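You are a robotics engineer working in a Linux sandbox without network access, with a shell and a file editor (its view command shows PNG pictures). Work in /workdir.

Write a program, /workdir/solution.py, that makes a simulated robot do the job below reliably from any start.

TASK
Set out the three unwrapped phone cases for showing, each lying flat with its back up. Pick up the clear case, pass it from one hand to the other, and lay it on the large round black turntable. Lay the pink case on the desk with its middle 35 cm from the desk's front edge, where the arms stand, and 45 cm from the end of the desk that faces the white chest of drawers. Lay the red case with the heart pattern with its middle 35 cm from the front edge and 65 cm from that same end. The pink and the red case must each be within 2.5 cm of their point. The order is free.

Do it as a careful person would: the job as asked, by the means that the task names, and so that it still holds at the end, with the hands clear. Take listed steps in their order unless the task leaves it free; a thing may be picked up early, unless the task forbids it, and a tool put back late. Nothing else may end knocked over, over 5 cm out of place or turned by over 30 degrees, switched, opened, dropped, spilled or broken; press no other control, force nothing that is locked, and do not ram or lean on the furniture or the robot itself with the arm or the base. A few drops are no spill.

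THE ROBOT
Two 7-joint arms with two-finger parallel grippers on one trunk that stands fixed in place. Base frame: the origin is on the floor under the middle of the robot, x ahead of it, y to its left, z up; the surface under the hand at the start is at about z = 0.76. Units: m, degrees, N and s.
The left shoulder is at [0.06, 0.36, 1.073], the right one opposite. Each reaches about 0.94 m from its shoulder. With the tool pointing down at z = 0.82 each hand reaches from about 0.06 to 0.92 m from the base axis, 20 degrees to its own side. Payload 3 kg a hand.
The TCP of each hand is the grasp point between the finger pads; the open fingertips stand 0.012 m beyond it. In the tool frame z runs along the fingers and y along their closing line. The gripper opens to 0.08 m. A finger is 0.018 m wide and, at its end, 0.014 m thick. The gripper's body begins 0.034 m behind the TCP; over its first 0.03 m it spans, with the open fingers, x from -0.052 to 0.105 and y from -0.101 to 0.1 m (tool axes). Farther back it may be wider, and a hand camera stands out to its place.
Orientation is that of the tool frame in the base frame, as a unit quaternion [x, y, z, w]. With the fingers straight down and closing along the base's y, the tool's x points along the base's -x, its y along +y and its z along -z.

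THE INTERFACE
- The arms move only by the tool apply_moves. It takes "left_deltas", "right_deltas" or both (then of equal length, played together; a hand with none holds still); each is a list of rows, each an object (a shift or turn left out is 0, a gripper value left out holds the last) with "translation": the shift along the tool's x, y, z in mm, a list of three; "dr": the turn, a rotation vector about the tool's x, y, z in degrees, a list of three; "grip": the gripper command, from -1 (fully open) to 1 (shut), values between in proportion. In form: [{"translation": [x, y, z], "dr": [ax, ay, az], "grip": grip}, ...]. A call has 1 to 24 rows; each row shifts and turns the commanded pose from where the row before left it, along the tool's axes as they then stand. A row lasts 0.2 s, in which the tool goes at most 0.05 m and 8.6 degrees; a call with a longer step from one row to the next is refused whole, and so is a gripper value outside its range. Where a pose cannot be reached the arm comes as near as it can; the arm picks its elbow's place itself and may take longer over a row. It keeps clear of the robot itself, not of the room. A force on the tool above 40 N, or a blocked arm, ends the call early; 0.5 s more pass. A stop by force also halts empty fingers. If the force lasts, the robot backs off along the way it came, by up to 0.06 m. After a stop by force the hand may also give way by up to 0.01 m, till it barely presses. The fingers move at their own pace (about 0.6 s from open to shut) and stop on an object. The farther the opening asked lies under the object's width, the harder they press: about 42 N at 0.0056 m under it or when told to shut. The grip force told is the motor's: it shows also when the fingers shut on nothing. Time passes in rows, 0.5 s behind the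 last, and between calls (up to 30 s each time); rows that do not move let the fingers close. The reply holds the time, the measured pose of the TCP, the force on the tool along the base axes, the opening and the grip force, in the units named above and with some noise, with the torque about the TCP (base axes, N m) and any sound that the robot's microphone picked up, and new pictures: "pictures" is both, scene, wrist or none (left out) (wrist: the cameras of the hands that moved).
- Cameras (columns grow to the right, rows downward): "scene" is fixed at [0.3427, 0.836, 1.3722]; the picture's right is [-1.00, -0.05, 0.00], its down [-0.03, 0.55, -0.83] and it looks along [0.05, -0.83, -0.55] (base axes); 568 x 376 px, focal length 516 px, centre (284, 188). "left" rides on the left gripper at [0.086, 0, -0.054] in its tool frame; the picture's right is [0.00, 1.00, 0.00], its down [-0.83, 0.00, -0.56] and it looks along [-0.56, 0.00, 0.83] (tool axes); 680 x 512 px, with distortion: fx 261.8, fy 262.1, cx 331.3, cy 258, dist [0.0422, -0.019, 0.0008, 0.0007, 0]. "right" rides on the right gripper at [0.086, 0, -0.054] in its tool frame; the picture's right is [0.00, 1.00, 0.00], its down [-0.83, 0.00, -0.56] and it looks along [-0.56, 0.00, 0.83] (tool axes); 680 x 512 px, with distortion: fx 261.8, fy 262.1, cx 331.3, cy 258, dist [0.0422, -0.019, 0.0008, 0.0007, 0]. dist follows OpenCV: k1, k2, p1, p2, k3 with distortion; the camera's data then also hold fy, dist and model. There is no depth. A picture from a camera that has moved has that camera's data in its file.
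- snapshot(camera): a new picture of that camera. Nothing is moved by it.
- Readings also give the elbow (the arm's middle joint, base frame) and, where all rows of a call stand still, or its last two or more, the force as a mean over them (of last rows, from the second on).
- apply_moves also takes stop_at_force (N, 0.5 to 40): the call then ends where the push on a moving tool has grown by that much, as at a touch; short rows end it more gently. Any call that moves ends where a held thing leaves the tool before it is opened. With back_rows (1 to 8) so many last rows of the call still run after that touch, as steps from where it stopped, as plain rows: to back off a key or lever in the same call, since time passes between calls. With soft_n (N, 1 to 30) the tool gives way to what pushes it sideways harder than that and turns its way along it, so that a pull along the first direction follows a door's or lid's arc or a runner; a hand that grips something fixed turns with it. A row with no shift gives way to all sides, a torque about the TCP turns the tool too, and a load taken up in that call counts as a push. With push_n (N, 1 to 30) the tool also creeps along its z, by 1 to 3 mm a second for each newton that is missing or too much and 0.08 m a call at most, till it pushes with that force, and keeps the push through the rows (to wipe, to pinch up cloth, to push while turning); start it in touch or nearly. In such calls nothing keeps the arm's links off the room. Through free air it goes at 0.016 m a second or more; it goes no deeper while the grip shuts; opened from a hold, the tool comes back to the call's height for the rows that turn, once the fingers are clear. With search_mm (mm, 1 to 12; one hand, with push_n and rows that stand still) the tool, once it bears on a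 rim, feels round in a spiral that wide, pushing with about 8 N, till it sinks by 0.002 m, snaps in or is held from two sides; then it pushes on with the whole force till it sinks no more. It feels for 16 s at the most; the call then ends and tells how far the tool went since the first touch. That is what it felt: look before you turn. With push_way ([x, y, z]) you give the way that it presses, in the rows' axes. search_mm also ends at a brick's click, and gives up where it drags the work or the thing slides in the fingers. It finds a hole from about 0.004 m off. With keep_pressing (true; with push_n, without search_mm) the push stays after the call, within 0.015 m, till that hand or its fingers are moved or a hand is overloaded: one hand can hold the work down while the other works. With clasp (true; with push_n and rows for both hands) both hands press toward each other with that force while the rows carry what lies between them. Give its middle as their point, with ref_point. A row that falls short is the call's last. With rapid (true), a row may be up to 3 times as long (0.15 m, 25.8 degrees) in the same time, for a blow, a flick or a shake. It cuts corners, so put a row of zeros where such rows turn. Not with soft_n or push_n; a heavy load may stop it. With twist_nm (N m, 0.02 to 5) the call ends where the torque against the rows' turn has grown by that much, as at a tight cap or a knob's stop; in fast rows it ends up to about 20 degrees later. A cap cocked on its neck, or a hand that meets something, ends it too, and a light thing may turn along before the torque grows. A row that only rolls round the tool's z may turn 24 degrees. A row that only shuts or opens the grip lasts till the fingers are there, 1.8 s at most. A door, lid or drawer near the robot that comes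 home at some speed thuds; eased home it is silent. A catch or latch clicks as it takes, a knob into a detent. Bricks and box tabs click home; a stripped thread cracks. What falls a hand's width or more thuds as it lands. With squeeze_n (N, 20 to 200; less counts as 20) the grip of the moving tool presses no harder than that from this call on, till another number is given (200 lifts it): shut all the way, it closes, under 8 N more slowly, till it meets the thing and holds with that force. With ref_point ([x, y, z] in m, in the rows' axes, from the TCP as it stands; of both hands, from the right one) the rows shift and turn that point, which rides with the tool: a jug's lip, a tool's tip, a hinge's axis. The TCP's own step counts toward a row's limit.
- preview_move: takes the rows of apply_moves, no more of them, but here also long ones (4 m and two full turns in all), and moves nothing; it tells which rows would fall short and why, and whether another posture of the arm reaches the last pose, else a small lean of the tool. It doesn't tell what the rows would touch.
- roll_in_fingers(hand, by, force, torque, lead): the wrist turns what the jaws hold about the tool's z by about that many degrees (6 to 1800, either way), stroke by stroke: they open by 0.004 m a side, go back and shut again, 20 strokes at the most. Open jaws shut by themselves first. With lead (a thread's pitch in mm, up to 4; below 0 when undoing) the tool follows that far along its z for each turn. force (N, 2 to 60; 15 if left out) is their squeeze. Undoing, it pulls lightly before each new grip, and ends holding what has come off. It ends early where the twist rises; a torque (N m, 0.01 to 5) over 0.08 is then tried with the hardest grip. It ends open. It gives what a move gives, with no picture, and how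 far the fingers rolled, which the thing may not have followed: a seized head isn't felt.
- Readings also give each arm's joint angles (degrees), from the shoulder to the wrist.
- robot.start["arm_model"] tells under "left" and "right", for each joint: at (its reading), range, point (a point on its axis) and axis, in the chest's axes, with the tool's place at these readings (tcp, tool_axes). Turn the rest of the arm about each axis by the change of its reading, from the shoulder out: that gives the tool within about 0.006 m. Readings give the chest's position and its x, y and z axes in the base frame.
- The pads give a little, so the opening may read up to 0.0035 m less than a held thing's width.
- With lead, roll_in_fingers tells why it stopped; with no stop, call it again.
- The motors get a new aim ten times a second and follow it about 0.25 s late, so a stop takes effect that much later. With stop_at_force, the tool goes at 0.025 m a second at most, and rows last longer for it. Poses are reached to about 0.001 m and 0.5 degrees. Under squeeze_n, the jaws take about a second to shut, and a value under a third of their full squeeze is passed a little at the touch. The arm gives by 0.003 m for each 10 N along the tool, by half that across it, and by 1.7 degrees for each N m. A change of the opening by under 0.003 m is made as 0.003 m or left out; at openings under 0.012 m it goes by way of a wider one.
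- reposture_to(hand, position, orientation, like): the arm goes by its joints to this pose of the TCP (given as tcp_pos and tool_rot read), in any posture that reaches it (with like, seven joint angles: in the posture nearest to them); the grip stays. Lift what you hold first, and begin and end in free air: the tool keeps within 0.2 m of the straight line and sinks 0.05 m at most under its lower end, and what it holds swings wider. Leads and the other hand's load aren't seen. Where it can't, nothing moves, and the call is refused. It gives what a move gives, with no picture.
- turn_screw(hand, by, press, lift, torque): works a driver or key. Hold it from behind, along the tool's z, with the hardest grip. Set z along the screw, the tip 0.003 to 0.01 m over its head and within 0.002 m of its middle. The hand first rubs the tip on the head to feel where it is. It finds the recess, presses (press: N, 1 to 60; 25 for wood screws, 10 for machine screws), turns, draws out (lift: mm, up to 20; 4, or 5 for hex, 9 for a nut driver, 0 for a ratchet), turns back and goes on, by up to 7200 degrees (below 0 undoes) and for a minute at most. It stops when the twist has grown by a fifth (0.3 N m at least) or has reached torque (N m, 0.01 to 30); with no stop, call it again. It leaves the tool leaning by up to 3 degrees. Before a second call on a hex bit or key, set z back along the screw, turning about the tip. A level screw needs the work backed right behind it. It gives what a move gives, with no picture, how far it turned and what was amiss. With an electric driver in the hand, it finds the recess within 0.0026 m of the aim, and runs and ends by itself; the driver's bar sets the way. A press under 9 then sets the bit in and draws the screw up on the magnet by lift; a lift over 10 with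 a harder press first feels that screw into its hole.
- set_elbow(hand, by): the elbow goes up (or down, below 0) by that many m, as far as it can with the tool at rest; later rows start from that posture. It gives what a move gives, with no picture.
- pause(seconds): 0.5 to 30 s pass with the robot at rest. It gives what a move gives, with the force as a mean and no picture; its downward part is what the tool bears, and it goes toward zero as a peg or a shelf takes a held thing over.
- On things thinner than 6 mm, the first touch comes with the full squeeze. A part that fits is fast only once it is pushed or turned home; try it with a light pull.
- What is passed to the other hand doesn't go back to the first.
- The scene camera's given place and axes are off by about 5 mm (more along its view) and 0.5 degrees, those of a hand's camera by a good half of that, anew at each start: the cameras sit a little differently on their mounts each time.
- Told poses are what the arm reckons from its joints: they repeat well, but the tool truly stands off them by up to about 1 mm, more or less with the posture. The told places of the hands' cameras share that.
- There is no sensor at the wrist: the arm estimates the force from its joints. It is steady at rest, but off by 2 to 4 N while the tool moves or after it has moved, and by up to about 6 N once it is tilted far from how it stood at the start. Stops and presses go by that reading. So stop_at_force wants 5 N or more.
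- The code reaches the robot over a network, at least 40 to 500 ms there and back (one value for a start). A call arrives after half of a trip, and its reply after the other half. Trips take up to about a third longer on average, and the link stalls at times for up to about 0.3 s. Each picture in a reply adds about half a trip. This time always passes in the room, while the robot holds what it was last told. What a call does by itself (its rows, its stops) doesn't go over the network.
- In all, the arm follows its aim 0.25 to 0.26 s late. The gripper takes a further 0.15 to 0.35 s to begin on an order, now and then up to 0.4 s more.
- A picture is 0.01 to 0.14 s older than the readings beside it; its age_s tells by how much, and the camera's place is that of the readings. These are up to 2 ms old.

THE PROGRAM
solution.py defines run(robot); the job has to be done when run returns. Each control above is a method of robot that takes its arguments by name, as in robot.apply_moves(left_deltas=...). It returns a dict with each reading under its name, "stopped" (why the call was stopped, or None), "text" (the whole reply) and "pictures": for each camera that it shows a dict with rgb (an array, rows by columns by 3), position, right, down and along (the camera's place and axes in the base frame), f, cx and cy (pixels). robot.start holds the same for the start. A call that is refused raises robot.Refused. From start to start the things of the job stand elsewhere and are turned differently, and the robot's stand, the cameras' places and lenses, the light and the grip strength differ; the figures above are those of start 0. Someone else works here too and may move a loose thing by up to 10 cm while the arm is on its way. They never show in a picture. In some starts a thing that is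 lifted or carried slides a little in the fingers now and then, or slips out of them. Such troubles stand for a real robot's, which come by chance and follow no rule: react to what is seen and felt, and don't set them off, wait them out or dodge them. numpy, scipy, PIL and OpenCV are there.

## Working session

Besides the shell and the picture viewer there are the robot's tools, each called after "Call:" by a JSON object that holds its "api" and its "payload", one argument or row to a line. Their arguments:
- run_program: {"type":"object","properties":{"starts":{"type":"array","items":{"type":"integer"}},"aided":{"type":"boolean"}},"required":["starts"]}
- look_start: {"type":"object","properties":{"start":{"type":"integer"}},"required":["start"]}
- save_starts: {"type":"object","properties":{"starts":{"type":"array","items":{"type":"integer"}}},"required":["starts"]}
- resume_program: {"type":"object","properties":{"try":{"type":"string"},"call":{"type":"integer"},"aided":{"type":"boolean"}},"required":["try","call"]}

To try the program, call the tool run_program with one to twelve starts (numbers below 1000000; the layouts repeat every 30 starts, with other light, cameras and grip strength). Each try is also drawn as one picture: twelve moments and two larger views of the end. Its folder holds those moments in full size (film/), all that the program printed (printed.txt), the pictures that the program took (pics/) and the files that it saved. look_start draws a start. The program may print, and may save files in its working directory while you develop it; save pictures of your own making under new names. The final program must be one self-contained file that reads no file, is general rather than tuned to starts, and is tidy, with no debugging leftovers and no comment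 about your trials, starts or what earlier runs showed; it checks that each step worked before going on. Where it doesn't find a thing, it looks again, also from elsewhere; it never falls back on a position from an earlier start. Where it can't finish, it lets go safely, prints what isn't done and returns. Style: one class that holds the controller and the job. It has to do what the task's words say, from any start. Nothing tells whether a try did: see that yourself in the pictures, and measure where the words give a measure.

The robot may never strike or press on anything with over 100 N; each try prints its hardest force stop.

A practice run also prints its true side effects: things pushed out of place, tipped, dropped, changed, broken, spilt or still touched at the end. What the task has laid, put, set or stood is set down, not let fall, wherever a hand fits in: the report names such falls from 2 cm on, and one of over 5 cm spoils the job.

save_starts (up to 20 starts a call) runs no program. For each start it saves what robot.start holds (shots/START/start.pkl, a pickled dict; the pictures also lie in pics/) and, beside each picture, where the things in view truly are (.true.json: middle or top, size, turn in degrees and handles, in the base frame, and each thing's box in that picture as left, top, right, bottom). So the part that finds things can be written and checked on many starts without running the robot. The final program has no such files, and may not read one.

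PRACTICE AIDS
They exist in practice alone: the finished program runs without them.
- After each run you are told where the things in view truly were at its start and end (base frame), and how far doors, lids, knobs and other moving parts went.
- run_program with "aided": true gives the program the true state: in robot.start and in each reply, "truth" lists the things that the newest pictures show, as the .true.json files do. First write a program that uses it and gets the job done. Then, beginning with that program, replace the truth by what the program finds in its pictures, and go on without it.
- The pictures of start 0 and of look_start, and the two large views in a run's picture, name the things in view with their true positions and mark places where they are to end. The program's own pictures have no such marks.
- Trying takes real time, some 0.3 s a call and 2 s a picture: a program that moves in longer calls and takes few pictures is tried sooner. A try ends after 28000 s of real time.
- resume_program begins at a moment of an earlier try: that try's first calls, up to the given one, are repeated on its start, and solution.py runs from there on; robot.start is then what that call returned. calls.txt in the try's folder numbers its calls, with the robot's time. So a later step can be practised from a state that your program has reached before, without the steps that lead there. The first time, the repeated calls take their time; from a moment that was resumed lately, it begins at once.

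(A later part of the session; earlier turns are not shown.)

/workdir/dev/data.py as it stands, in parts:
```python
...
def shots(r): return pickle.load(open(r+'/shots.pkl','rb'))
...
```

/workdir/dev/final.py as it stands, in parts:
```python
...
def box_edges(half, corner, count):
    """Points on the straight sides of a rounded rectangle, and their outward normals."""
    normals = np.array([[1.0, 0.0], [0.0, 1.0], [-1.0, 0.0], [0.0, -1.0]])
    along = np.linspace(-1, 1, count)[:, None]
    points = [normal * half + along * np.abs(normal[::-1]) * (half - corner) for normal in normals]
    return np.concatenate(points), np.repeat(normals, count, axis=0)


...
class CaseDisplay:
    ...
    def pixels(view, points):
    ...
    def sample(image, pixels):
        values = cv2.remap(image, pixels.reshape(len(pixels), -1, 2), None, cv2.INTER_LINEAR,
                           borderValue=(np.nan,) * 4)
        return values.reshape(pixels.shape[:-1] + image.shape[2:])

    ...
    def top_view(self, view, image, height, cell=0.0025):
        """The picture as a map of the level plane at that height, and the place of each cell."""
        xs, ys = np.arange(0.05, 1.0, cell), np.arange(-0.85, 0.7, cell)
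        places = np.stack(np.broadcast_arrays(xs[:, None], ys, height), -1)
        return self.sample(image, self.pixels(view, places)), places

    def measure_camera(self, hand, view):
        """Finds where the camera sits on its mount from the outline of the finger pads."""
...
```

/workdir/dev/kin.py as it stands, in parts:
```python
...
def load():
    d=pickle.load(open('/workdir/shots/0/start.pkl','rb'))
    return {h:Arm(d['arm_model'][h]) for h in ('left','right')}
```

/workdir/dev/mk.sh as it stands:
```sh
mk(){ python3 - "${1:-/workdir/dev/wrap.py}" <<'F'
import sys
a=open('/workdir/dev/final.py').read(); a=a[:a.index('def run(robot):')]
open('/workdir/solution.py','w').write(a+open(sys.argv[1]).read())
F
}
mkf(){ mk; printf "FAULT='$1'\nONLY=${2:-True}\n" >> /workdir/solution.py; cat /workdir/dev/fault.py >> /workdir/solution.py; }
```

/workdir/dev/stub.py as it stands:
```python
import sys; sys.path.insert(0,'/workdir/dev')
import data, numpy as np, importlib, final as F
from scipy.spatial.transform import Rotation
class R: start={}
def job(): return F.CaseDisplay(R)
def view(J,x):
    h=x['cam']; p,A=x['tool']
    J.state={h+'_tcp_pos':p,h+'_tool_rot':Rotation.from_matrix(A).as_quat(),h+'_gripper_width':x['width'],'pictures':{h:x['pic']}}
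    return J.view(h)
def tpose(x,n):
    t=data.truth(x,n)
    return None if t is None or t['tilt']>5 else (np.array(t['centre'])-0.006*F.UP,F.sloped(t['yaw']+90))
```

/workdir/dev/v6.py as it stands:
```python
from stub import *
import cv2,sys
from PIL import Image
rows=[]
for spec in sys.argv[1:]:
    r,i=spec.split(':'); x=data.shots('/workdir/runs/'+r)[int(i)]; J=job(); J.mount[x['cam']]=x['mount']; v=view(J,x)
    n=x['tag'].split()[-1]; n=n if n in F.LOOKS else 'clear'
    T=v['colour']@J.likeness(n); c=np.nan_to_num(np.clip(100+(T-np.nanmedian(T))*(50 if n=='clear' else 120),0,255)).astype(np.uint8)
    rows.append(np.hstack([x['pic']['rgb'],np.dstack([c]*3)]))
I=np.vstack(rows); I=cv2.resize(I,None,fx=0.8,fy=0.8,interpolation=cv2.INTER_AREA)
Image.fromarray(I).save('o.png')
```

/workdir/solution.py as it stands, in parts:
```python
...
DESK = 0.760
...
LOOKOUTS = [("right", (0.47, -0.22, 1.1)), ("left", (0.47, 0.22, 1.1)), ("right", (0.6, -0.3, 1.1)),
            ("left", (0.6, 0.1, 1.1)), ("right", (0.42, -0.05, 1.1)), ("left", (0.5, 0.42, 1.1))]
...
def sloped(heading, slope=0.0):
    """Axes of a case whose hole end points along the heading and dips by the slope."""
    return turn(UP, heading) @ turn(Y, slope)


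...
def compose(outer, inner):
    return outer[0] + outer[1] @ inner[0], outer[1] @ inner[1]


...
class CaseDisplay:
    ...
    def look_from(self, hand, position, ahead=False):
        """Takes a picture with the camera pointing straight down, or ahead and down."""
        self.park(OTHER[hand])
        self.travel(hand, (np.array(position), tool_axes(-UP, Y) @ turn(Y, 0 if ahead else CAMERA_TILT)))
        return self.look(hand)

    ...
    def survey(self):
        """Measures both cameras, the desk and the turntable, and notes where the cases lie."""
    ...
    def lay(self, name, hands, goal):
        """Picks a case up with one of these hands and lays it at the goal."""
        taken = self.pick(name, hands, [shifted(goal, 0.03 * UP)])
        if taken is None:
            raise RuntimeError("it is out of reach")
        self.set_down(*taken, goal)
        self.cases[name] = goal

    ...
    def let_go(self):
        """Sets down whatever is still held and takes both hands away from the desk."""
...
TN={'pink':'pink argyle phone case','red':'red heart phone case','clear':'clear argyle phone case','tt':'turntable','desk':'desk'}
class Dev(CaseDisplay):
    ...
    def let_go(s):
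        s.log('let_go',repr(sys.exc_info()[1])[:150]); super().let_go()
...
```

```bash
cd /workdir; sed -n '/INJECT/,$p' runs/026_start140/log.txt | cut -c1-150; cd dev; sed -i 's/n=x\[.tag.\].split()\[-1\]/n=x["tag"].split()[-1]/' v6.py; python3 v6.py 026_start140:7 026_start140:9
```

```text
[62] INJECT slip right [ 0.532 -0.059  0.873]
[63]  jaws right 0.035 0.0348 0.4 z 0.8726
[65]  jaws right 0.0 0.0087 38.8 z 0.8865
[65] let_go RuntimeError('injected slip')
[68]  jaws right 0.04 0.0397 0.3 z 0.8359
[70]  jaws right 0.08 0.0798 0.1 z 0.8359
[75]  jaws right 0.019 0.0188 0.0 z 0.7922
[83] look 5 look_from clear right ([0.578, 0.016, 0.766], 80.0, 0)
[83]  tt True [ 0.809  -0.2455  0.799 ] [0.81, -0.245, 0.799]
[83]  search clear [0. 0.] None
[86] look 6 look_from clear right ([0.578, 0.016, 0.766], 80.0, 0)
[86]  tt True [ 0.8094 -0.2458  0.799 ] [0.81, -0.245, 0.799]
[86]  search clear [0. 0.] None
[90] look 7 look_from clear right ([0.578, 0.016, 0.766], 80.0, 0)
[90]  search clear [0.17 0.18] None
[93] look 8 look_from clear right ([0.578, 0.016, 0.766], 80.0, 0)
[93]  search clear [0.34 0.37] None
[99] look 9 look_from clear left ([0.578, 0.016, 0.766], 80.0, 0)
[99]  search clear [0.36 0.48] None
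[104] look 10 look_from clear right ([0.578, 0.016, 0.766], 80.0, 0)
[104]  search clear [0.36 0.37] None
[110] look 11 look_from clear left ([0.578, 0.016, 0.766], 80.0, 0)
[110]  search clear [0.22 0.26] None
[117] look 12 look_from clear right ([0.578, 0.016, 0.766], 80.0, 0)
[117]  search clear [0.29 0.34] None
[121] look 13 look_from clear left ([0.578, 0.016, 0.766], 80.0, 0)
[121]  search clear [0.2  0.21] None
[121] let_go None
```

View /workdir/dev/o.png

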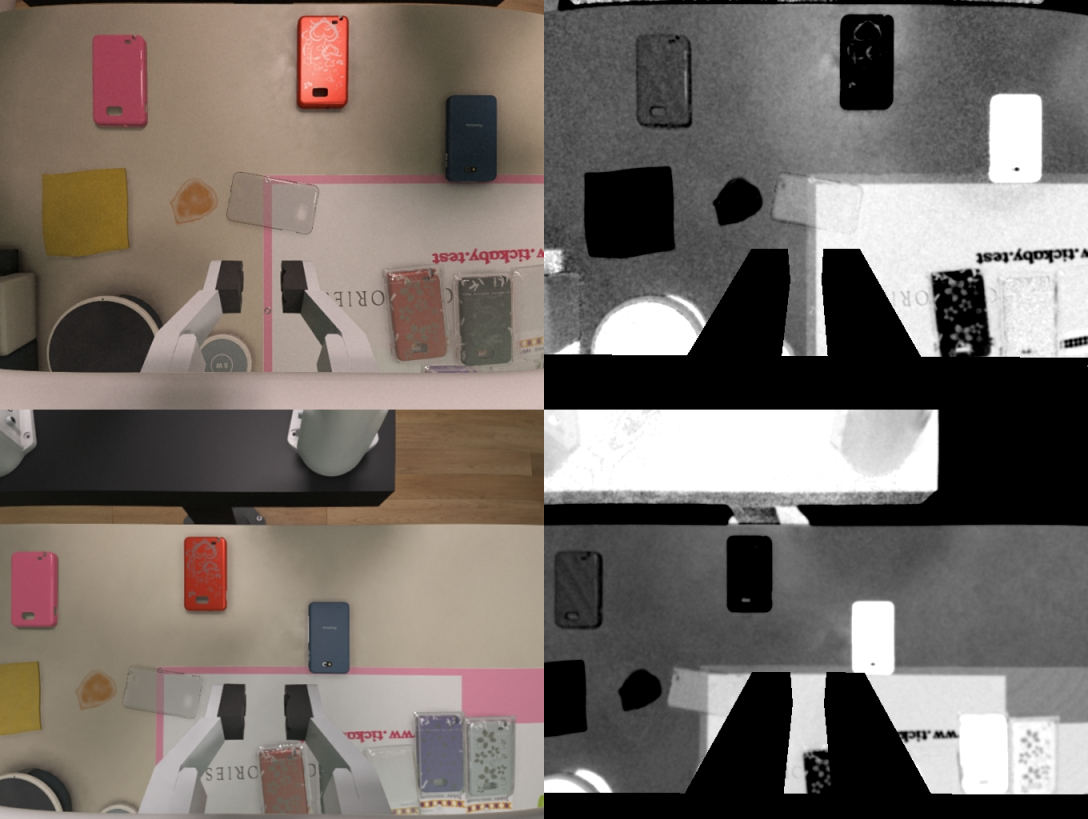

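```bash
cd /workdir/dev; cat stub.py; cat data.py | head -40; cat t9.py; cat > collect.py <<'E'

Base=Dev
class Dev(Base):
    def true(s,n):
        t=s.T[TN[n]]; return np.array([t['centre'][0],t['centre'][1],DESK]),sloped(t['yaw']+90)
    def search(s,v,n,*a,**k):
        if sys._getframe(1).f_code.co_name=='pick': return s.true(n)
        return super().search(v,n,*a,**k)
    def fit(s,*a,**k):
        if sys._getframe(1).f_code.co_name=='pick': return a[2],1.0
        return super().fit(*a,**k)
    def run(s):
        s.survey(); rng=np.random.default_rng(int(s.state['pictures']['right']['rgb'].sum())%99991)
        for n,places in (('clear',[(0.29,0.64,0),(0.36,0.65,150),(0.33,0.55,80),(0.28,0.5,20),(0.34,0.42,0)]),('pink',[(0.29,0.25,0),(0.1,0.3,0)])):
            s.name=n
            for x,y,h in places:
                x+=rng.uniform(-.01,.015); y+=rng.uniform(-.02,.02); h+=rng.uniform(-30,30)
                goal=compose(s.desk,(np.array([x,y,0]),sloped(h)))
                for k in range(3):
                    try:
                        s.lay(n,["left","right"] if goal[0][1]>-0.08 else ["right","left"],goal); break
                    except RuntimeError as e:
                        s.let_go(); s.look_from('right',(0.47,-0.05,1.1)); s.cases[n]=s.true(n)
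                x,y,_=goal[0]
                s.look_from("left" if y > 0 else "right", (np.clip(x + 0.06, 0.45, 0.62), y, 1.03))
                s.cases[n]=s.true(n)
                s.look_from(*LOOKOUTS[int(rng.integers(5))])
            if n=='clear': s.cases['clear']=s.true(n)
        s.let_go()
E
cat >> mk.sh <<'E'
mkc(){ mk; cat /workdir/dev/$1 >> /workdir/solution.py; }
E
. ./mk.sh; mkc collect.py
```

```text
import sys; sys.path.insert(0,'/workdir/dev')
import data, numpy as np, importlib, final as F
from scipy.spatial.transform import Rotation
class R: start={}
def job(): return F.CaseDisplay(R)
def view(J,x):
    h=x['cam']; p,A=x['tool']
    J.state={h+'_tcp_pos':p,h+'_tool_rot':Rotation.from_matrix(A).as_quat(),h+'_gripper_width':x['width'],'pictures':{h:x['pic']}}
    return J.view(h)
def tpose(x,n):
    t=data.truth(x,n)
    return None if t is None or t['tilt']>5 else (np.array(t['centre'])-0.006*F.UP,F.sloped(t['yaw']+90))
import pickle,glob,numpy as np,cv2
NAMES={'pink':'pink argyle phone case','red':'red heart phone case','clear':'clear argyle phone case','tt':'turntable','desk':'desk'}
UP=np.array([0,0,1.])
def hd(deg): return np.array([np.cos(np.radians(deg)),np.sin(np.radians(deg)),0])
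def runs(pat=('013','014','017')):
    return sorted(f[:-10] for p in pat for f in glob.glob(f'/workdir/runs/{p}_start*/shots.pkl'))
def shots(r): return pickle.load(open(r+'/shots.pkl','rb'))
def truth(x,n):
    for t in x['truth']:
        if t['name']==NAMES[n]: return t
def project(pic,P,off=np.zeros(3)):
    d=P-(np.array(pic['position'])+off)
    z=d@np.array(pic['along']); x=d@np.array(pic['right'])/z; y=d@np.array(pic['down'])/z
    k1,k2,p1,p2,k3=pic['dist']; r=x*x+y*y; g=1+r*(k1+r*(k2+r*k3))
    return np.stack([pic['cx']+pic['f']*(x*g+2*p1*x*y+p2*(r+2*x*x)),pic['cy']+pic['fy']*(y*g+p1*(r+2*y*y)+2*p2*x*y)],-1)
def rect(pic,c,yaw,z,hs=0.1,hl=0.065,res=0.00025,off=np.zeros(3)):
    es=hd(yaw); el=np.cross(UP,es)
    s=np.arange(-hs,hs+res/2,res); l=np.arange(hl,-hl-res/2,-res)
    P=np.array([c[0],c[1],z])+s[None,:,None]*es+l[:,None,None]*el
    uv=project(pic,P,off).astype(np.float32)
    return cv2.remap(pic['rgb'],uv[...,0],uv[...,1],cv2.INTER_CUBIC)
def calibrated(r):
    offs,g=pickle.load(open('/workdir/dev/offs.pkl','rb'))
    S=shots(r)
    for x in S:
        p,R=x['tool']; x['told']=np.array(x['pic']['position'])
        x['pic']=dict(x['pic'],position=p+R@(np.array([0.086,0,-0.054])+offs[(r,x['cam'])]))
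    return S
from stub import *
import sys
from collections import defaultdict
np.set_printoptions(suppress=True,linewidth=200,precision=2)
class J2(F.CaseDisplay):
    def fit(s,*a,**k):
        r=super().fit(*a,**k); s.fits.append(r); return r
D=defaultdict(list)
for r in data.runs()[int(sys.argv[1])::2]:
    S=data.shots(r); J=J2(R)
    for x in S[:2]: J.measure_camera(x['cam'],view(J,x))
    for i,x in enumerate(S):
        tag=x['tag'].split()[0]
        if tag not in('survey','hover') and x['tag']!='laid clear': continue
        v=view(J,x)
        for n in ('pink','red','clear'):
            if tag!='survey' and not x['tag'].endswith(n): continue
            T=tpose(x,n); J.fits=[]
            if tag=='survey': J.search(v,n)
            elif T is None: continue
            elif tag=='hover': J.search(v,n,T[0],0.12)
            elif T[0][2]>0.79: J.search(v,'clear on black',np.array(data.truth(x,'tt')['top']),0.06)
            else: continue
            good=max([q for p,q in J.fits if T is not None and F.near(p,T,0.015,5)],default=0)
            flip=max([q for p,q in J.fits if T is not None and F.near(p,T,0.015,200) and not F.near(p,T,0.015,5)],default=0)
            bad=max([q for p,q in J.fits if T is None or not F.near(p,T,0.015,200)],default=0)
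            if tag=='survey' and i>1: good=np.nan
            D[tag,n].append([good,flip,bad])
for k in sorted(D):
    A=np.array(D[k]); print(k,len(A),'good',np.sort(A[:,0])[:4],'flip',np.sort(A[:,1])[-2:],'bad',np.sort(A[:,2])[-3:])
```

Call:
{"api": "run_program", "payload": {
  "starts": [160,163,53,170,190],
  "aided": true
}}

```text
start 160: the program ran to its end; ended at 396 s after 205 calls; force stops 0; side effects: cloth was pushed out of place; picture: runs/027_start160/film.png
truly, at the start (base frame, m): clear argyle phone case middle [0.258, -0.042, 0.766], turned 16.0 degrees; turntable top [0.76, -0.195, 0.799], turned -90.0 degrees; pink argyle phone case middle [0.252, -0.236, 0.766], turned -90.0 degrees; right side of the desk top [0.59, -0.05, 0.76], turned -90.0 degrees; red heart phone case middle [0.268, 0.114, 0.766], turned -90.0 degrees; desk middle [0.571, 0.45, 0.38], turned -90.0 degrees; spray pump middle [0.525, -0.435, 0.891], slid to -0.0 (shut 0.0, open 0.006); screen cleaner spray middle [0.525, -0.435, 0.819], turned -90.0 degrees; printer 7 key middle [0.666, -0.358, 0.813], slid to -0.0 (shut 0.0, open 0.002); printer 8 key middle [0.666, -0.386, 0.813], slid to -0.0 (shut 0.0, open 0.002); microfibre cloth middle [0.544, -0.252, 0.761], its own corners [[0.468, -0.186, 0.761], [0.479, -0.324, 0.761], [0.616, -0.317, 0.761], [0.605, -0.18, 0.761]], 100% lying open; printer 9 key middle [0.666, -0.414, 0.813], slid to -0.0 (shut 0.0, open 0.002); printer 4 key middle [0.691, -0.358, 0.813], slid to -0.0 (shut 0.0, open 0.002); printer 5 key middle [0.691, -0.386, 0.813], slid to -0.0 (shut 0.0, open 0.002); printer print key middle [0.666, -0.442, 0.813], slid to -0.0 (shut 0.0, open 0.002); volume up key middle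 [0.407, 0.359, 0.764], slid to -0.0 (shut 0.0, open 0.001)
truly, at the end (base frame, m): clear argyle phone case middle [0.519, -0.086, 0.766], turned -69.0 degrees; turntable top [0.76, -0.195, 0.799], turned -90.0 degrees; pink argyle phone case middle [0.286, -0.19, 0.767], turned -90.0 degrees; right side of the desk top [0.59, -0.05, 0.76], turned -90.0 degrees; red heart phone case middle [0.268, 0.114, 0.766], turned -90.0 degrees; desk middle [0.571, 0.45, 0.38], turned -90.0 degrees; spray pump middle [0.525, -0.435, 0.891], slid to -0.0 (shut 0.0, open 0.006); screen cleaner spray middle [0.525, -0.435, 0.819], turned -90.0 degrees; printer 9 key middle [0.666, -0.414, 0.813], slid to -0.0 (shut 0.0, open 0.002); printer print key middle [0.666, -0.442, 0.813], slid to -0.0 (shut 0.0, open 0.002); printer 8 key middle [0.666, -0.386, 0.813], slid to -0.0 (shut 0.0, open 0.002); printer 7 key middle [0.666, -0.358, 0.813], slid to -0.0 (shut 0.0, open 0.002); printer 6 key middle [0.691, -0.414, 0.813], slid to -0.0 (shut 0.0, open 0.002); printer 0 key middle [0.691, -0.442, 0.813], slid to -0.0 (shut 0.0, open 0.002); printer 5 key middle [0.691, -0.386, 0.813], slid to -0.0 (shut 0.0, open 0.002); printer 4 key middle [0.691, -0.358, 0.813], slid to -0.0 (shut 0.0, open 0.002)
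truly, parts that move: spray pump slides from 0 (shut) to 6 (open) mm: -0 at the start, -0 to -0 on the way, -0 at the end; printer 7 key slides from 0 (shut) to 2 (open) mm: -0 at the start, -0 to -0 on the way, -0 at the end; printer 8 key slides from 0 (shut) to 2 (open) mm: -0 at the start, -0 to -0 on the way, -0 at the end; printer 9 key slides from 0 (shut) to 2 (open) mm: -0 at the start, -0 to -0 on the way, -0 at the end; printer 4 key slides from 0 (shut) to 2 (open) mm: -0 at the start, -0 to -0 on the way, -0 at the end; printer 5 key slides from 0 (shut) to 2 (open) mm: -0 at the start, -0 to -0 on the way, -0 at the end; printer print key slides from 0 (shut) to 2 (open) mm: -0 at the start, -0 to -0 on the way, -0 at the end; volume up key slides from 0 (shut) to 1 (open) mm: -0 at the start, -0 to -0 on the way, -0 at the end

start 163: the program ran to its end; ended at 367 s after 183 calls; force stops 0; side effects: none; picture: runs/027_start163/film.png
truly, at the start (base frame, m): clear argyle phone case middle [0.299, -0.03, 0.766], turned -90.0 degrees; turntable top [0.76, -0.195, 0.799], turned -90.0 degrees; pink argyle phone case middle [0.245, -0.15, 0.766], turned -90.0 degrees; right side of the desk top [0.59, -0.05, 0.76], turned -90.0 degrees; red heart phone case middle [0.272, 0.203, 0.766], turned -90.0 degrees; desk middle [0.571, 0.45, 0.38], turned -90.0 degrees; spray pump middle [0.525, -0.435, 0.891], slid to -0.0 (shut 0.0, open 0.006); printer 7 key middle [0.666, -0.358, 0.813], slid to -0.0 (shut 0.0, open 0.002); printer 8 key middle [0.666, -0.386, 0.813], slid to -0.0 (shut 0.0, open 0.002); screen cleaner spray middle [0.525, -0.435, 0.819], turned -90.0 degrees; printer 4 key middle [0.691, -0.358, 0.813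], slid to -0.0 (shut 0.0, open 0.002); printer 9 key middle [0.666, -0.414, 0.813], slid to -0.0 (shut 0.0, open 0.002); printer 5 key middle [0.691, -0.386, 0.813], slid to -0.0 (shut 0.0, open 0.002); microfibre cloth middle [0.544, -0.252, 0.761], its own corners [[0.468, -0.186, 0.761], [0.479, -0.324, 0.761], [0.616, -0.317, 0.761], [0.605, -0.18, 0.761]], 100% lying open; printer 1 key middle [0.716, -0.358, 0.813], slid to -0.0 (shut 0.0, open 0.002); printer 6 key middle [0.691, -0.414, 0.813], slid to -0.0 (shut 0.0, open 0.002)
truly, at the end (base frame, m): clear argyle phone case middle [0.537, -0.079, 0.766], turned -118.0 degrees; turntable top [0.76, -0.195, 0.799], turned -90.0 degrees; pink argyle phone case middle [0.282, -0.183, 0.766], turned -71.0 degrees; right side of the desk top [0.59, -0.05, 0.76], turned -90.0 degrees; red heart phone case middle [0.272, 0.203, 0.766], turned -90.0 degrees; desk middle [0.571, 0.45, 0.38], turned -90.0 degrees; spray pump middle [0.525, -0.435, 0.891], slid to -0.0 (shut 0.0, open 0.006); screen cleaner spray middle [0.525, -0.435, 0.819], turned -90.0 degrees; printer 9 key middle [0.666, -0.414, 0.813], slid to -0.0 (shut 0.0, open 0.002); printer print key middle [0.666, -0.442, 0.813], slid to -0.0 (shut 0.0, open 0.002); printer 8 key middle [0.666, -0.386, 0.813], slid to -0.0 (shut 0.0, open 0.002); printer 7 key middle [0.666, -0.358, 0.813], slid to -0.0 (shut 0.0, open 0.002); printer 6 key middle [0.691, -0.414, 0.813], slid to -0.0 (shut 0.0, open 0.002); printer 0 key middle [0.691, -0.442, 0.813], slid to -0.0 (shut 0.0, open 0.002); printer 5 key middle [0.691, -0.386, 0.813], slid to -0.0 (shut 0.0, open 0.002); printer 4 key middle [0.691, -0.358, 0.813], slid to -0.0 (shut 0.0, open 0.002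)
truly, parts that move: spray pump slides from 0 (shut) to 6 (open) mm: -0 at the start, -0 to -0 on the way, -0 at the end; printer 7 key slides from 0 (shut) to 2 (open) mm: -0 at the start, -0 to -0 on the way, -0 at the end; printer 8 key slides from 0 (shut) to 2 (open) mm: -0 at the start, -0 to -0 on the way, -0 at the end; printer 4 key slides from 0 (shut) to 2 (open) mm: -0 at the start, -0 to -0 on the way, -0 at the end; printer 9 key slides from 0 (shut) to 2 (open) mm: -0 at the start, -0 to -0 on the way, -0 at the end; printer 5 key slides from 0 (shut) to 2 (open) mm: -0 at the start, -0 to -0 on the way, -0 at the end; printer 1 key slides from 0 (shut) to 2 (open) mm: -0 at the start, -0 to -0 on the way, -0 at the end; printer 6 key slides from 0 (shut) to 2 (open) mm: -0 at the start, -0 to -0 on the way, -0 at the end

start 53: the program ran to its end; ended at 340 s after 184 calls; force stops 0; side effects: cloth was pushed out of place; picture: runs/027_start53/film.png
truly, at the start (base frame, m): clear argyle phone case middle [0.288, -0.03, 0.766], turned -90.0 degrees; turntable top [0.76, -0.195, 0.799], turned -90.0 degrees; pink argyle phone case middle [0.274, -0.151, 0.766], turned -90.0 degrees; right side of the desk top [0.59, -0.05, 0.76], turned -90.0 degrees; red heart phone case middle [0.242, 0.168, 0.766], turned -90.0 degrees; desk middle [0.571, 0.45, 0.38], turned -90.0 degrees; spray pump middle [0.525, -0.435, 0.891], slid to -0.0 (shut 0.0, open 0.006); printer 7 key middle [0.666, -0.358, 0.813], slid to -0.0 (shut 0.0, open 0.002); turntable power key middle [0.682, -0.195, 0.776], slid to -0.0 (shut 0.0, open 0.002); microfibre cloth middle [0.544, -0.252, 0.761], its own corners [[0.468, -0.186, 0.761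], [0.479, -0.324, 0.761], [0.616, -0.317, 0.761], [0.605, -0.18, 0.761]], 100% lying open; printer 4 key middle [0.691, -0.358, 0.813], slid to -0.0 (shut 0.0, open 0.002); printer 8 key middle [0.666, -0.386, 0.813], slid to -0.0 (shut 0.0, open 0.002); printer 1 key middle [0.716, -0.358, 0.813], slid to -0.0 (shut 0.0, open 0.002); turntable platter middle [0.76, -0.195, 0.796], turned to -0.0 degrees (shut 0.0, open 360.0); printer 5 key middle [0.691, -0.386, 0.813], slid to -0.0 (shut 0.0, open 0.002); printer 9 key middle [0.666, -0.414, 0.813], slid to -0.0 (shut 0.0, open 0.002)
truly, at the end (base frame, m): clear argyle phone case middle [0.537, -0.082, 0.766], turned -102.0 degrees; turntable top [0.76, -0.195, 0.799], turned -90.0 degrees; pink argyle phone case middle [0.286, -0.194, 0.767], turned -95.0 degrees; right side of the desk top [0.59, -0.05, 0.76], turned -90.0 degrees; red heart phone case middle [0.242, 0.168, 0.766], turned -90.0 degrees; desk middle [0.571, 0.45, 0.38], turned -90.0 degrees; spray pump middle [0.525, -0.435, 0.891], slid to -0.0 (shut 0.0, open 0.006); screen cleaner spray middle [0.525, -0.435, 0.819], turned -90.0 degrees; printer 9 key middle [0.666, -0.414, 0.813], slid to -0.0 (shut 0.0, open 0.002); printer print key middle [0.666, -0.442, 0.813], slid to -0.0 (shut 0.0, open 0.002); printer 8 key middle [0.666, -0.386, 0.813], slid to -0.0 (shut 0.0, open 0.002); printer 7 key middle [0.666, -0.358, 0.813], slid to -0.0 (shut 0.0, open 0.002); printer 6 key middle [0.691, -0.414, 0.813], slid to -0.0 (shut 0.0, open 0.002); printer 0 key middle [0.691, -0.442, 0.813], slid to -0.0 (shut 0.0, open 0.002); printer 5 key middle [0.691, -0.386, 0.813], slid to -0.0 (shut 0.0, open 0.002); printer 4 key middle [0.691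, -0.358, 0.813], slid to -0.0 (shut 0.0, open 0.002)
truly, parts that move: spray pump slides from 0 (shut) to 6 (open) mm: -0 at the start, -0 to -0 on the way, -0 at the end; printer 7 key slides from 0 (shut) to 2 (open) mm: -0 at the start, -0 to -0 on the way, -0 at the end; turntable power key slides from 0 (shut) to 2 (open) mm: -0 at the start, -0 to -0 on the way, -0 at the end; printer 4 key slides from 0 (shut) to 2 (open) mm: -0 at the start, -0 to -0 on the way, -0 at the end; printer 8 key slides from 0 (shut) to 2 (open) mm: -0 at the start, -0 to -0 on the way, -0 at the end; printer 1 key slides from 0 (shut) to 2 (open) mm: -0 at the start, -0 to -0 on the way, -0 at the end; turntable platter turns from 0 (shut) to 360 (open) degrees: -0 at the start, -0 to -0 on the way, -0 at the end; printer 5 key slides from 0 (shut) to 2 (open) mm: -0 at the start, -0 to -0 on the way, -0 at the end

start 170: the program ran to its end; ended at 296 s after 185 calls; force stops 0; side effects: none; picture: runs/027_start170/film.png
truly, at the start (base frame, m): clear argyle phone case middle [0.321, -0.086, 0.766], turned -113.0 degrees; turntable top [0.81, -0.245, 0.799], turned -90.0 degrees; pink argyle phone case middle [0.374, -0.24, 0.766], turned -90.0 degrees; right side of the desk top [0.64, -0.1, 0.76], turned -90.0 degrees; red heart phone case middle [0.342, 0.1, 0.766], turned -90.0 degrees; desk middle [0.62, 0.4, 0.38], turned -90.0 degrees; microfibre cloth middle [0.594, -0.302, 0.761], its own corners [[0.518, -0.236, 0.761], [0.529, -0.373, 0.761], [0.666, -0.367, 0.761], [0.655, -0.23, 0.761]], 100% lying open; spray pump middle [0.575, -0.485, 0.891], slid to -0.0 (shut 0.0, open 0.006); printer 7 key middle [0.716, -0.408,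 0.813], slid to -0.0 (shut 0.0, open 0.002); turntable power key middle [0.732, -0.245, 0.776], slid to -0.0 (shut 0.0, open 0.002); printer 4 key middle [0.741, -0.408, 0.813], slid to -0.0 (shut 0.0, open 0.002); screen cleaner spray middle [0.575, -0.485, 0.819], turned -90.0 degrees; printer 8 key middle [0.716, -0.436, 0.813], slid to -0.0 (shut 0.0, open 0.002); printer 5 key middle [0.741, -0.436, 0.813], slid to -0.0 (shut 0.0, open 0.002); printer 1 key middle [0.766, -0.408, 0.813], slid to -0.0 (shut 0.0, open 0.002); volume up key middle [0.513, 0.309, 0.764], slid to -0.0 (shut 0.0, open 0.001)
truly, at the end (base frame, m): clear argyle phone case middle [0.581, -0.127, 0.766], turned -107.0 degrees; turntable top [0.81, -0.245, 0.799], turned -90.0 degrees; pink argyle phone case middle [0.333, -0.233, 0.766], turned -84.0 degrees; right side of the desk top [0.64, -0.1, 0.76], turned -90.0 degrees; red heart phone case middle [0.342, 0.1, 0.766], turned -90.0 degrees; desk middle [0.62, 0.4, 0.38], turned -90.0 degrees; spray pump middle [0.575, -0.485, 0.891], slid to -0.0 (shut 0.0, open 0.006); screen cleaner spray middle [0.575, -0.485, 0.819], turned -90.0 degrees; phone middle [0.47, 0.35, 0.765], turned -90.0 degrees; printer 7 key middle [0.716, -0.408, 0.813], slid to -0.0 (shut 0.0, open 0.002); printer 8 key middle [0.716, -0.436, 0.813], slid to -0.0 (shut 0.0, open 0.002); printer 9 key middle [0.716, -0.464, 0.813], slid to -0.0 (shut 0.0, open 0.002); printer print key middle [0.716, -0.492, 0.813], slid to -0.0 (shut 0.0, open 0.002); printer 4 key middle [0.741, -0.408, 0.813], slid to -0.0 (shut 0.0, open 0.002); printer 5 key middle [0.741, -0.436, 0.813], slid to -0.0 (shut 0.0, open 0.002); microfibre cloth middle [0.589, -0.301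, 0.761], its own corners [[0.512, -0.234, 0.761], [0.524, -0.372, 0.761], [0.661, -0.365, 0.761], [0.65, -0.228, 0.761]], 100% lying open
truly, parts that move: spray pump slides from 0 (shut) to 6 (open) mm: -0 at the start, -0 to -0 on the way, -0 at the end; printer 7 key slides from 0 (shut) to 2 (open) mm: -0 at the start, -0 to -0 on the way, -0 at the end; turntable power key slides from 0 (shut) to 2 (open) mm: -0 at the start, -0 to -0 on the way, -0 at the end; printer 4 key slides from 0 (shut) to 2 (open) mm: -0 at the start, -0 to -0 on the way, -0 at the end; printer 8 key slides from 0 (shut) to 2 (open) mm: -0 at the start, -0 to -0 on the way, -0 at the end; printer 5 key slides from 0 (shut) to 2 (open) mm: -0 at the start, -0 to -0 on the way, -0 at the end; printer 1 key slides from 0 (shut) to 2 (open) mm: -0 at the start, -0 to -0 on the way, -0 at the end; volume up key slides from 0 (shut) to 1 (open) mm: -0 at the start, -0 to -0 on the way, -0 at the end

start 190: the program ran to its end; ended at 339 s after 199 calls; force stops 0; side effects: none; picture: runs/027_start190/film.png
truly, at the start (base frame, m): clear argyle phone case middle [0.258, -0.042, 0.766], turned 16.0 degrees; turntable top [0.76, -0.195, 0.799], turned -90.0 degrees; pink argyle phone case middle [0.252, -0.236, 0.766], turned -90.0 degrees; right side of the desk top [0.59, -0.05, 0.76], turned -90.0 degrees; red heart phone case middle [0.268, 0.114, 0.766], turned -90.0 degrees; desk middle [0.571, 0.45, 0.38], turned -90.0 degrees; spray pump middle [0.525, -0.435, 0.891], slid to -0.0 (shut 0.0, open 0.006); printer 7 key middle [0.666, -0.358, 0.813], slid to -0.0 (shut 0.0, open 0.002); printer 8 key middle [0.666, -0.386, 0.813], slid to -0.0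 (shut 0.0, open 0.002); printer 4 key middle [0.691, -0.358, 0.813], slid to -0.0 (shut 0.0, open 0.002); printer 9 key middle [0.666, -0.414, 0.813], slid to -0.0 (shut 0.0, open 0.002); printer 5 key middle [0.691, -0.386, 0.813], slid to -0.0 (shut 0.0, open 0.002); red flower phone case middle [0.716, 0.308, 0.767], turned -84.0 degrees; screen cleaner spray middle [0.525, -0.435, 0.819], turned -90.0 degrees; red flower case bag middle [0.713, 0.307, 0.767]; printer 6 key middle [0.691, -0.414, 0.813], slid to -0.0 (shut 0.0, open 0.002)
truly, at the end (base frame, m): clear argyle phone case middle [0.524, -0.091, 0.766], turned -82.0 degrees; turntable top [0.76, -0.195, 0.799], turned -90.0 degrees; pink argyle phone case middle [0.291, -0.206, 0.766], turned -112.0 degrees; right side of the desk top [0.59, -0.05, 0.76], turned -90.0 degrees; red heart phone case middle [0.268, 0.114, 0.766], turned -90.0 degrees; desk middle [0.571, 0.45, 0.38], turned -90.0 degrees; spray pump middle [0.525, -0.435, 0.891], slid to -0.0 (shut 0.0, open 0.006); screen cleaner spray middle [0.525, -0.435, 0.819], turned -90.0 degrees; printer 9 key middle [0.666, -0.414, 0.813], slid to -0.0 (shut 0.0, open 0.002); printer print key middle [0.666, -0.442, 0.813], slid to -0.0 (shut 0.0, open 0.002); printer 8 key middle [0.666, -0.386, 0.813], slid to -0.0 (shut 0.0, open 0.002); printer 7 key middle [0.666, -0.358, 0.813], slid to -0.0 (shut 0.0, open 0.002); printer 6 key middle [0.691, -0.414, 0.813], slid to -0.0 (shut 0.0, open 0.002); printer 0 key middle [0.691, -0.442, 0.813], slid to -0.0 (shut 0.0, open 0.002); printer 5 key middle [0.691, -0.386, 0.813], slid to -0.0 (shut 0.0, open 0.002); printer 4 key middle [0.691, -0.358, 0.813], slid to -0.0 (shut 0.0, open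 0.002)
truly, parts that move: spray pump slides from 0 (shut) to 6 (open) mm: -0 at the start, -0 to -0 on the way, -0 at the end; printer 7 key slides from 0 (shut) to 2 (open) mm: -0 at the start, -0 to -0 on the way, -0 at the end; printer 8 key slides from 0 (shut) to 2 (open) mm: -0 at the start, -0 to -0 on the way, -0 at the end; printer 4 key slides from 0 (shut) to 2 (open) mm: -0 at the start, -0 to -0 on the way, -0 at the end; printer 9 key slides from 0 (shut) to 2 (open) mm: -0 at the start, -0 to -0 on the way, -0 at the end; printer 5 key slides from 0 (shut) to 2 (open) mm: -0 at the start, -0 to -0 on the way, -0 at the end; printer 6 key slides from 0 (shut) to 2 (open) mm: -0 at the start, -0 to -0 on the way, -0 at the end; printer print key slides from 0 (shut) to 2 (open) mm: -0 at the start, -0 to -0 on the way, -0 at the end
```

```bash
cd /workdir/dev; cat > t11.py <<'E'
from stub import *
import glob,cv2
np.set_printoptions(suppress=True,linewidth=200,precision=3)
rows=[]
for r in sorted(glob.glob('/workdir/runs/027_*')):
    S=data.shots(r); J=job()
    for x in S[:2]: J.measure_camera(x['cam'],view(J,x))
    for i,x in enumerate(S[3:],3):
        if not x['tag'].endswith('clear'): continue
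        T=tpose(x,'clear')
        if T is None: continue
        v=view(J,x); h=v['position'][2]-F.DESK
        pts,nr=F.box_edges(F.CASE_HALF-0.0057,0.012,12); hp,hn=F.box_edges(F.HOLE_HALF,0.004,5)
        P=np.vstack([pts,hp+F.HOLE]); N=np.vstack([nr,-hn]); P=np.column_stack([P,np.full(len(P),0.011)]); N=N@np.eye(2,3)
        gap=max(2.5*h/262,0.0025)
        I=J.sample(v['colour'],J.pixels(v,T[0]+(P-gap*N)@T[1].T)[None])[0]; O=J.sample(v['colour'],J.pixels(v,T[0]+(P+gap*N)@T[1].T)[None])[0]
        top,pl=J.top_view(v,v['colour'],F.DESK,0.01)
        reg=(pl[...,0]>0.27)&(pl[...,0]<0.45)&(np.abs(pl[...,1])<0.4)
        d=np.nanmedian(top[reg],0)
        for k in range(len(P)):
            if np.isfinite(I[k]+O[k]).all(): rows.append([int(r.split('start')[1]),h,k>=48,*(O[k]-d),*(I[k]-O[k])])
A=np.array(rows); np.save('steps.npy',A)
import matplotlib; matplotlib.use('Agg'); import matplotlib.pyplot as plt
f,ax=plt.subplots(2,3,figsize=(15,8))
for j,m in enumerate((A[:,2]==0,A[:,2]==1)):
    B=A[m&(A[:,1]>0.16)]
    for a,(p,q,t) in zip(ax[j],((3,6,'ground R/G vs step'),(4,7,'ground B/G vs step'),(4,8,'ground B/G vs light step'))):
        a.scatter(B[:,p],B[:,q],c=B[:,0],s=3); a.set_title(t); a.grid(); a.set_xlim(-.3,.4); a.set_ylim(-.3,.3)
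plt.tight_layout(); plt.savefig('o.png',dpi=80)
E
python3 t11.py 2>&1 | tail -3
```

```text
    import matplotlib; matplotlib.use('Agg'); import matplotlib.pyplot as plt
    ^^^^^^^^^^^^^^^^^
ModuleNotFoundError: No module named 'matplotlib'
```

```bash
cd /workdir/dev; sed -i '/^import matplotlib/,$d' t11.py; cat > t12.py <<'E'
import numpy as np
np.set_printoptions(suppress=True,linewidth=200,precision=3)
A=np.load('steps.npy')
for s in np.unique(A[:,0]):
  for near in (0,1):
    B=A[(A[:,0]==s)&((A[:,1]<0.16)==near)]
    desk=(np.abs(B[:,3])<0.04)&(np.abs(B[:,4])<0.05); white=(B[:,4]>0.1)&(B[:,3]<0.0)
    out=[]
    for n,m in (('desk',desk),('white',white)):
        for h in (0,1):
            C=B[m&(B[:,2]==h)]
            if len(C)>5: out.append(f"{n[0]}{h} {np.median(C[:,6:8],0)} L{np.percentile(C[:,8],[10,50,90]).round(2)}")
    print(int(s),near,'|'.join(out), np.median(B[white,3:6],0).round(2))
E
python3 t12.py; grep -c . /workdir/runs/027_start170/log.txt; grep "look " /workdir/runs/027_start170/log.txt | cut -c1-90 | sed -n 4,24p
```

```text
53 0 d0 [-0.011  0.029] L[-0.02  0.05  0.13]|d1 [-0.012  0.032] L[-0.03 -0.01  0.08] [nan nan nan]
53 1 d0 [-0.005  0.047] L[-0.01  0.09  0.15]|d1 [-0.012  0.055] L[0.01 0.09 0.15] [nan nan nan]
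160 0 d0 [-0.01   0.034] L[-0.01  0.05  0.13]|d1 [-0.012  0.03 ] L[-0.04 -0.01  0.06] [nan nan nan]
160 1 d0 [-0.009  0.038] L[-0.05  0.06  0.16]|d1 [-0.015  0.034] L[-0.05 -0.01  0.02] [nan nan nan]
163 0 d0 [-0.009  0.029] L[-0.01  0.04  0.1 ]|d1 [-0.011  0.033] L[-0.04 -0.01  0.04]|w1 [-0.002 -0.01 ] L[-0.1  -0.09 -0.08] [-0.04  0.1   0.35]
163 1 d0 [-0.012  0.042] L[0.01 0.07 0.16]|d1 [-0.023  0.053] L[0.01 0.04 0.15] [nan nan nan]
170 0 d0 [-0.011  0.032] L[-0.02  0.05  0.14]|d1 [-0.012  0.03 ] L[-0.05 -0.02  0.03] [nan nan nan]
170 1 d0 [-0.008  0.057] L[0.02 0.09 0.16]|d1 [-0.003  0.072] L[-0.04  0.1   0.27] [-0.02  0.12  0.26]
190 0 d0 [-0.01   0.032] L[-0.02  0.04  0.12]|d1 [-0.011  0.026] L[-0.04 -0.02  0.01] [nan nan nan]
190 1 d0 [-0.007  0.047] L[0.01 0.09 0.16]|d1 [-0.009  0.035] L[-0.04  0.02  0.17] [nan nan nan]
78
[25] look 3 pick clear left ([0.321, -0.086, 0.766], -23.0, 0)
[28] look 4 pick clear left ([0.321, -0.086, 0.766], -23.0, 0)
[52] look 5 look_from clear left ([0.538, 0.097, 0.766], -2.0, 0)
[54] look 6 look_from clear left ([0.538, 0.097, 0.766], -2.0, 0)
[60] look 7 pick clear left ([0.538, 0.097, 0.766], -2.0, 0)
[64] look 8 pick clear left ([0.538, 0.097, 0.766], -2.0, 0)
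[89] look 9 look_from clear left ([0.593, 0.1, 0.766], 152.0, 0)
[92] look 10 look_from clear left ([0.593, 0.1, 0.766], 152.0, 0)
[98] look 11 pick clear left ([0.593, 0.1, 0.766], 152.0, 0)
[101] look 12 pick clear left ([0.593, 0.1, 0.766], 152.0, 0)
[127] look 13 look_from clear left ([0.562, 0.017, 0.766], 99.0, 0)
[133] look 14 look_from clear right ([0.562, 0.017, 0.766], 99.0, 0)
[140] look 15 pick clear left ([0.562, 0.017, 0.766], 99.0, 0)
[144] look 16 pick clear left ([0.562, 0.017, 0.766], 99.0, 0)
[168] look 17 look_from clear right ([0.51, -0.04, 0.766], 43.0, 0)
[170] look 18 look_from clear right ([0.51, -0.04, 0.766], 43.0, 0)
[177] look 19 pick clear right ([0.51, -0.04, 0.766], 43.0, 0)
[180] look 20 pick clear right ([0.51, -0.04, 0.766], 43.0, 0)
[203] look 21 look_from clear right ([0.581, -0.127, 0.766], -17.0, 0)
[210] look 22 look_from clear left ([0.581, -0.127, 0.766], -17.0, 0)
[229] look 23 pick pink right ([0.374, -0.24, 0.766], 0.0, 0)
numpy/_core/fromnumeric.py:3860: RuntimeWarning: Mean of empty slice.
  return _methods._mean(a, axis=axis, dtype=dtype,
numpy/_core/_methods.py:136: RuntimeWarning: invalid value encountered in divide
  ret = um.true_divide(
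```

```bash
cd /workdir/dev; sed -i 's/white=(B\[:,4\]>0.1)&(B\[:,3\]<0.0)/white=(B[:,4]>0.055)\&(B[:,3]<0.0)/' t12.py; python3 t12.py 2>/dev/null | sed 's/d0.*d1[^|]*|//'; cat > v7.py <<'E'
from stub import *
import cv2,sys
tiles=[]
for spec in sys.argv[1:]:
    r,i=spec.split(':'); S=data.shots('/workdir/runs/'+r); x=S[int(i)]; J=job(); J.mount[x['cam']]=x['mount']; v=view(J,x); T=tpose(x,'clear')
    s=np.arange(-0.1,0.1,0.0005); l=np.arange(0.06,-0.06,-0.0005)
    P=T[0]+s[None,:,None]*T[1][:,0]+l[:,None,None]*T[1][:,1]+0.011*F.UP
    px=J.pixels(v,P); rgb=J.sample(x['pic']['rgb'].astype(np.float32),px); c=J.sample(v['colour'],px); c=np.nan_to_num(c-np.nanmedian(c,(0,1)))
    g=lambda a:np.dstack([np.clip(128+a,0,255)]*3)
    tiles.append(np.hstack([np.nan_to_num(rgb),g(c[...,1]*1200),g(c[...,2]*400)]))
cv2.imwrite('o.png',np.vstack(tiles).astype(np.uint8)[...,::-1])
E
python3 v7.py 027_start170:7 027_start170:11 027_start170:13 027_start163:11
```

```text
53 0 w0 [0.004 0.003] L[-0.03  0.01  0.06]|w1 [ 0.001 -0.001] L[-0.1  -0.06 -0.01] [-0.05  0.08  0.19]
53 1 w0 [0.011 0.015] L[-0.01  0.05  0.09]|w1 [0.005 0.005] L[-0.07 -0.03  0.11] [-0.06  0.07  0.02]
160 0 w0 [0.006 0.005] L[-0.03  0.01  0.07]|w1 [ 0.003 -0.   ] L[-0.09 -0.04  0.04] [-0.05  0.07  0.11]
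160 1 w0 [0.005 0.005] L[-0.06  0.01  0.05]|w1 [ 0.003 -0.001] L[-0.08 -0.03  0.03] [-0.05  0.07  0.04]
163 0 w0 [0.001 0.003] L[-0.05 -0.    0.05]|w1 [ 0.002 -0.002] L[-0.1  -0.07  0.02] [-0.05  0.09  0.15]
163 1 w0 [0.007 0.015] L[-0.04  0.03  0.08]|w1 [0.01 0.01] L[-0.09  0.1   0.13] [-0.06  0.07 -0.05]
170 0 w0 [0.004 0.006] L[-0.05  0.03  0.11]|w1 [ 0.002 -0.003] L[-0.13 -0.07 -0.03] [-0.05  0.07  0.18]
170 1 w0 [0.011 0.008] L[-0.04  0.02  0.08]|w1 [0.008 0.005] L[-0.11  0.01  0.04] [-0.06  0.07  0.01]
190 0 w0 [0.002 0.003] L[-0.06 -0.    0.06]|w1 [ 0.002 -0.   ] L[-0.1  -0.05 -0.01] [-0.05  0.07  0.11]
190 1 w0 [0.006 0.007] L[-0.03  0.01  0.07]|w1 [0.003 0.   ] L[-0.1  -0.03  0.02] [-0.06  0.07  0.06]
```

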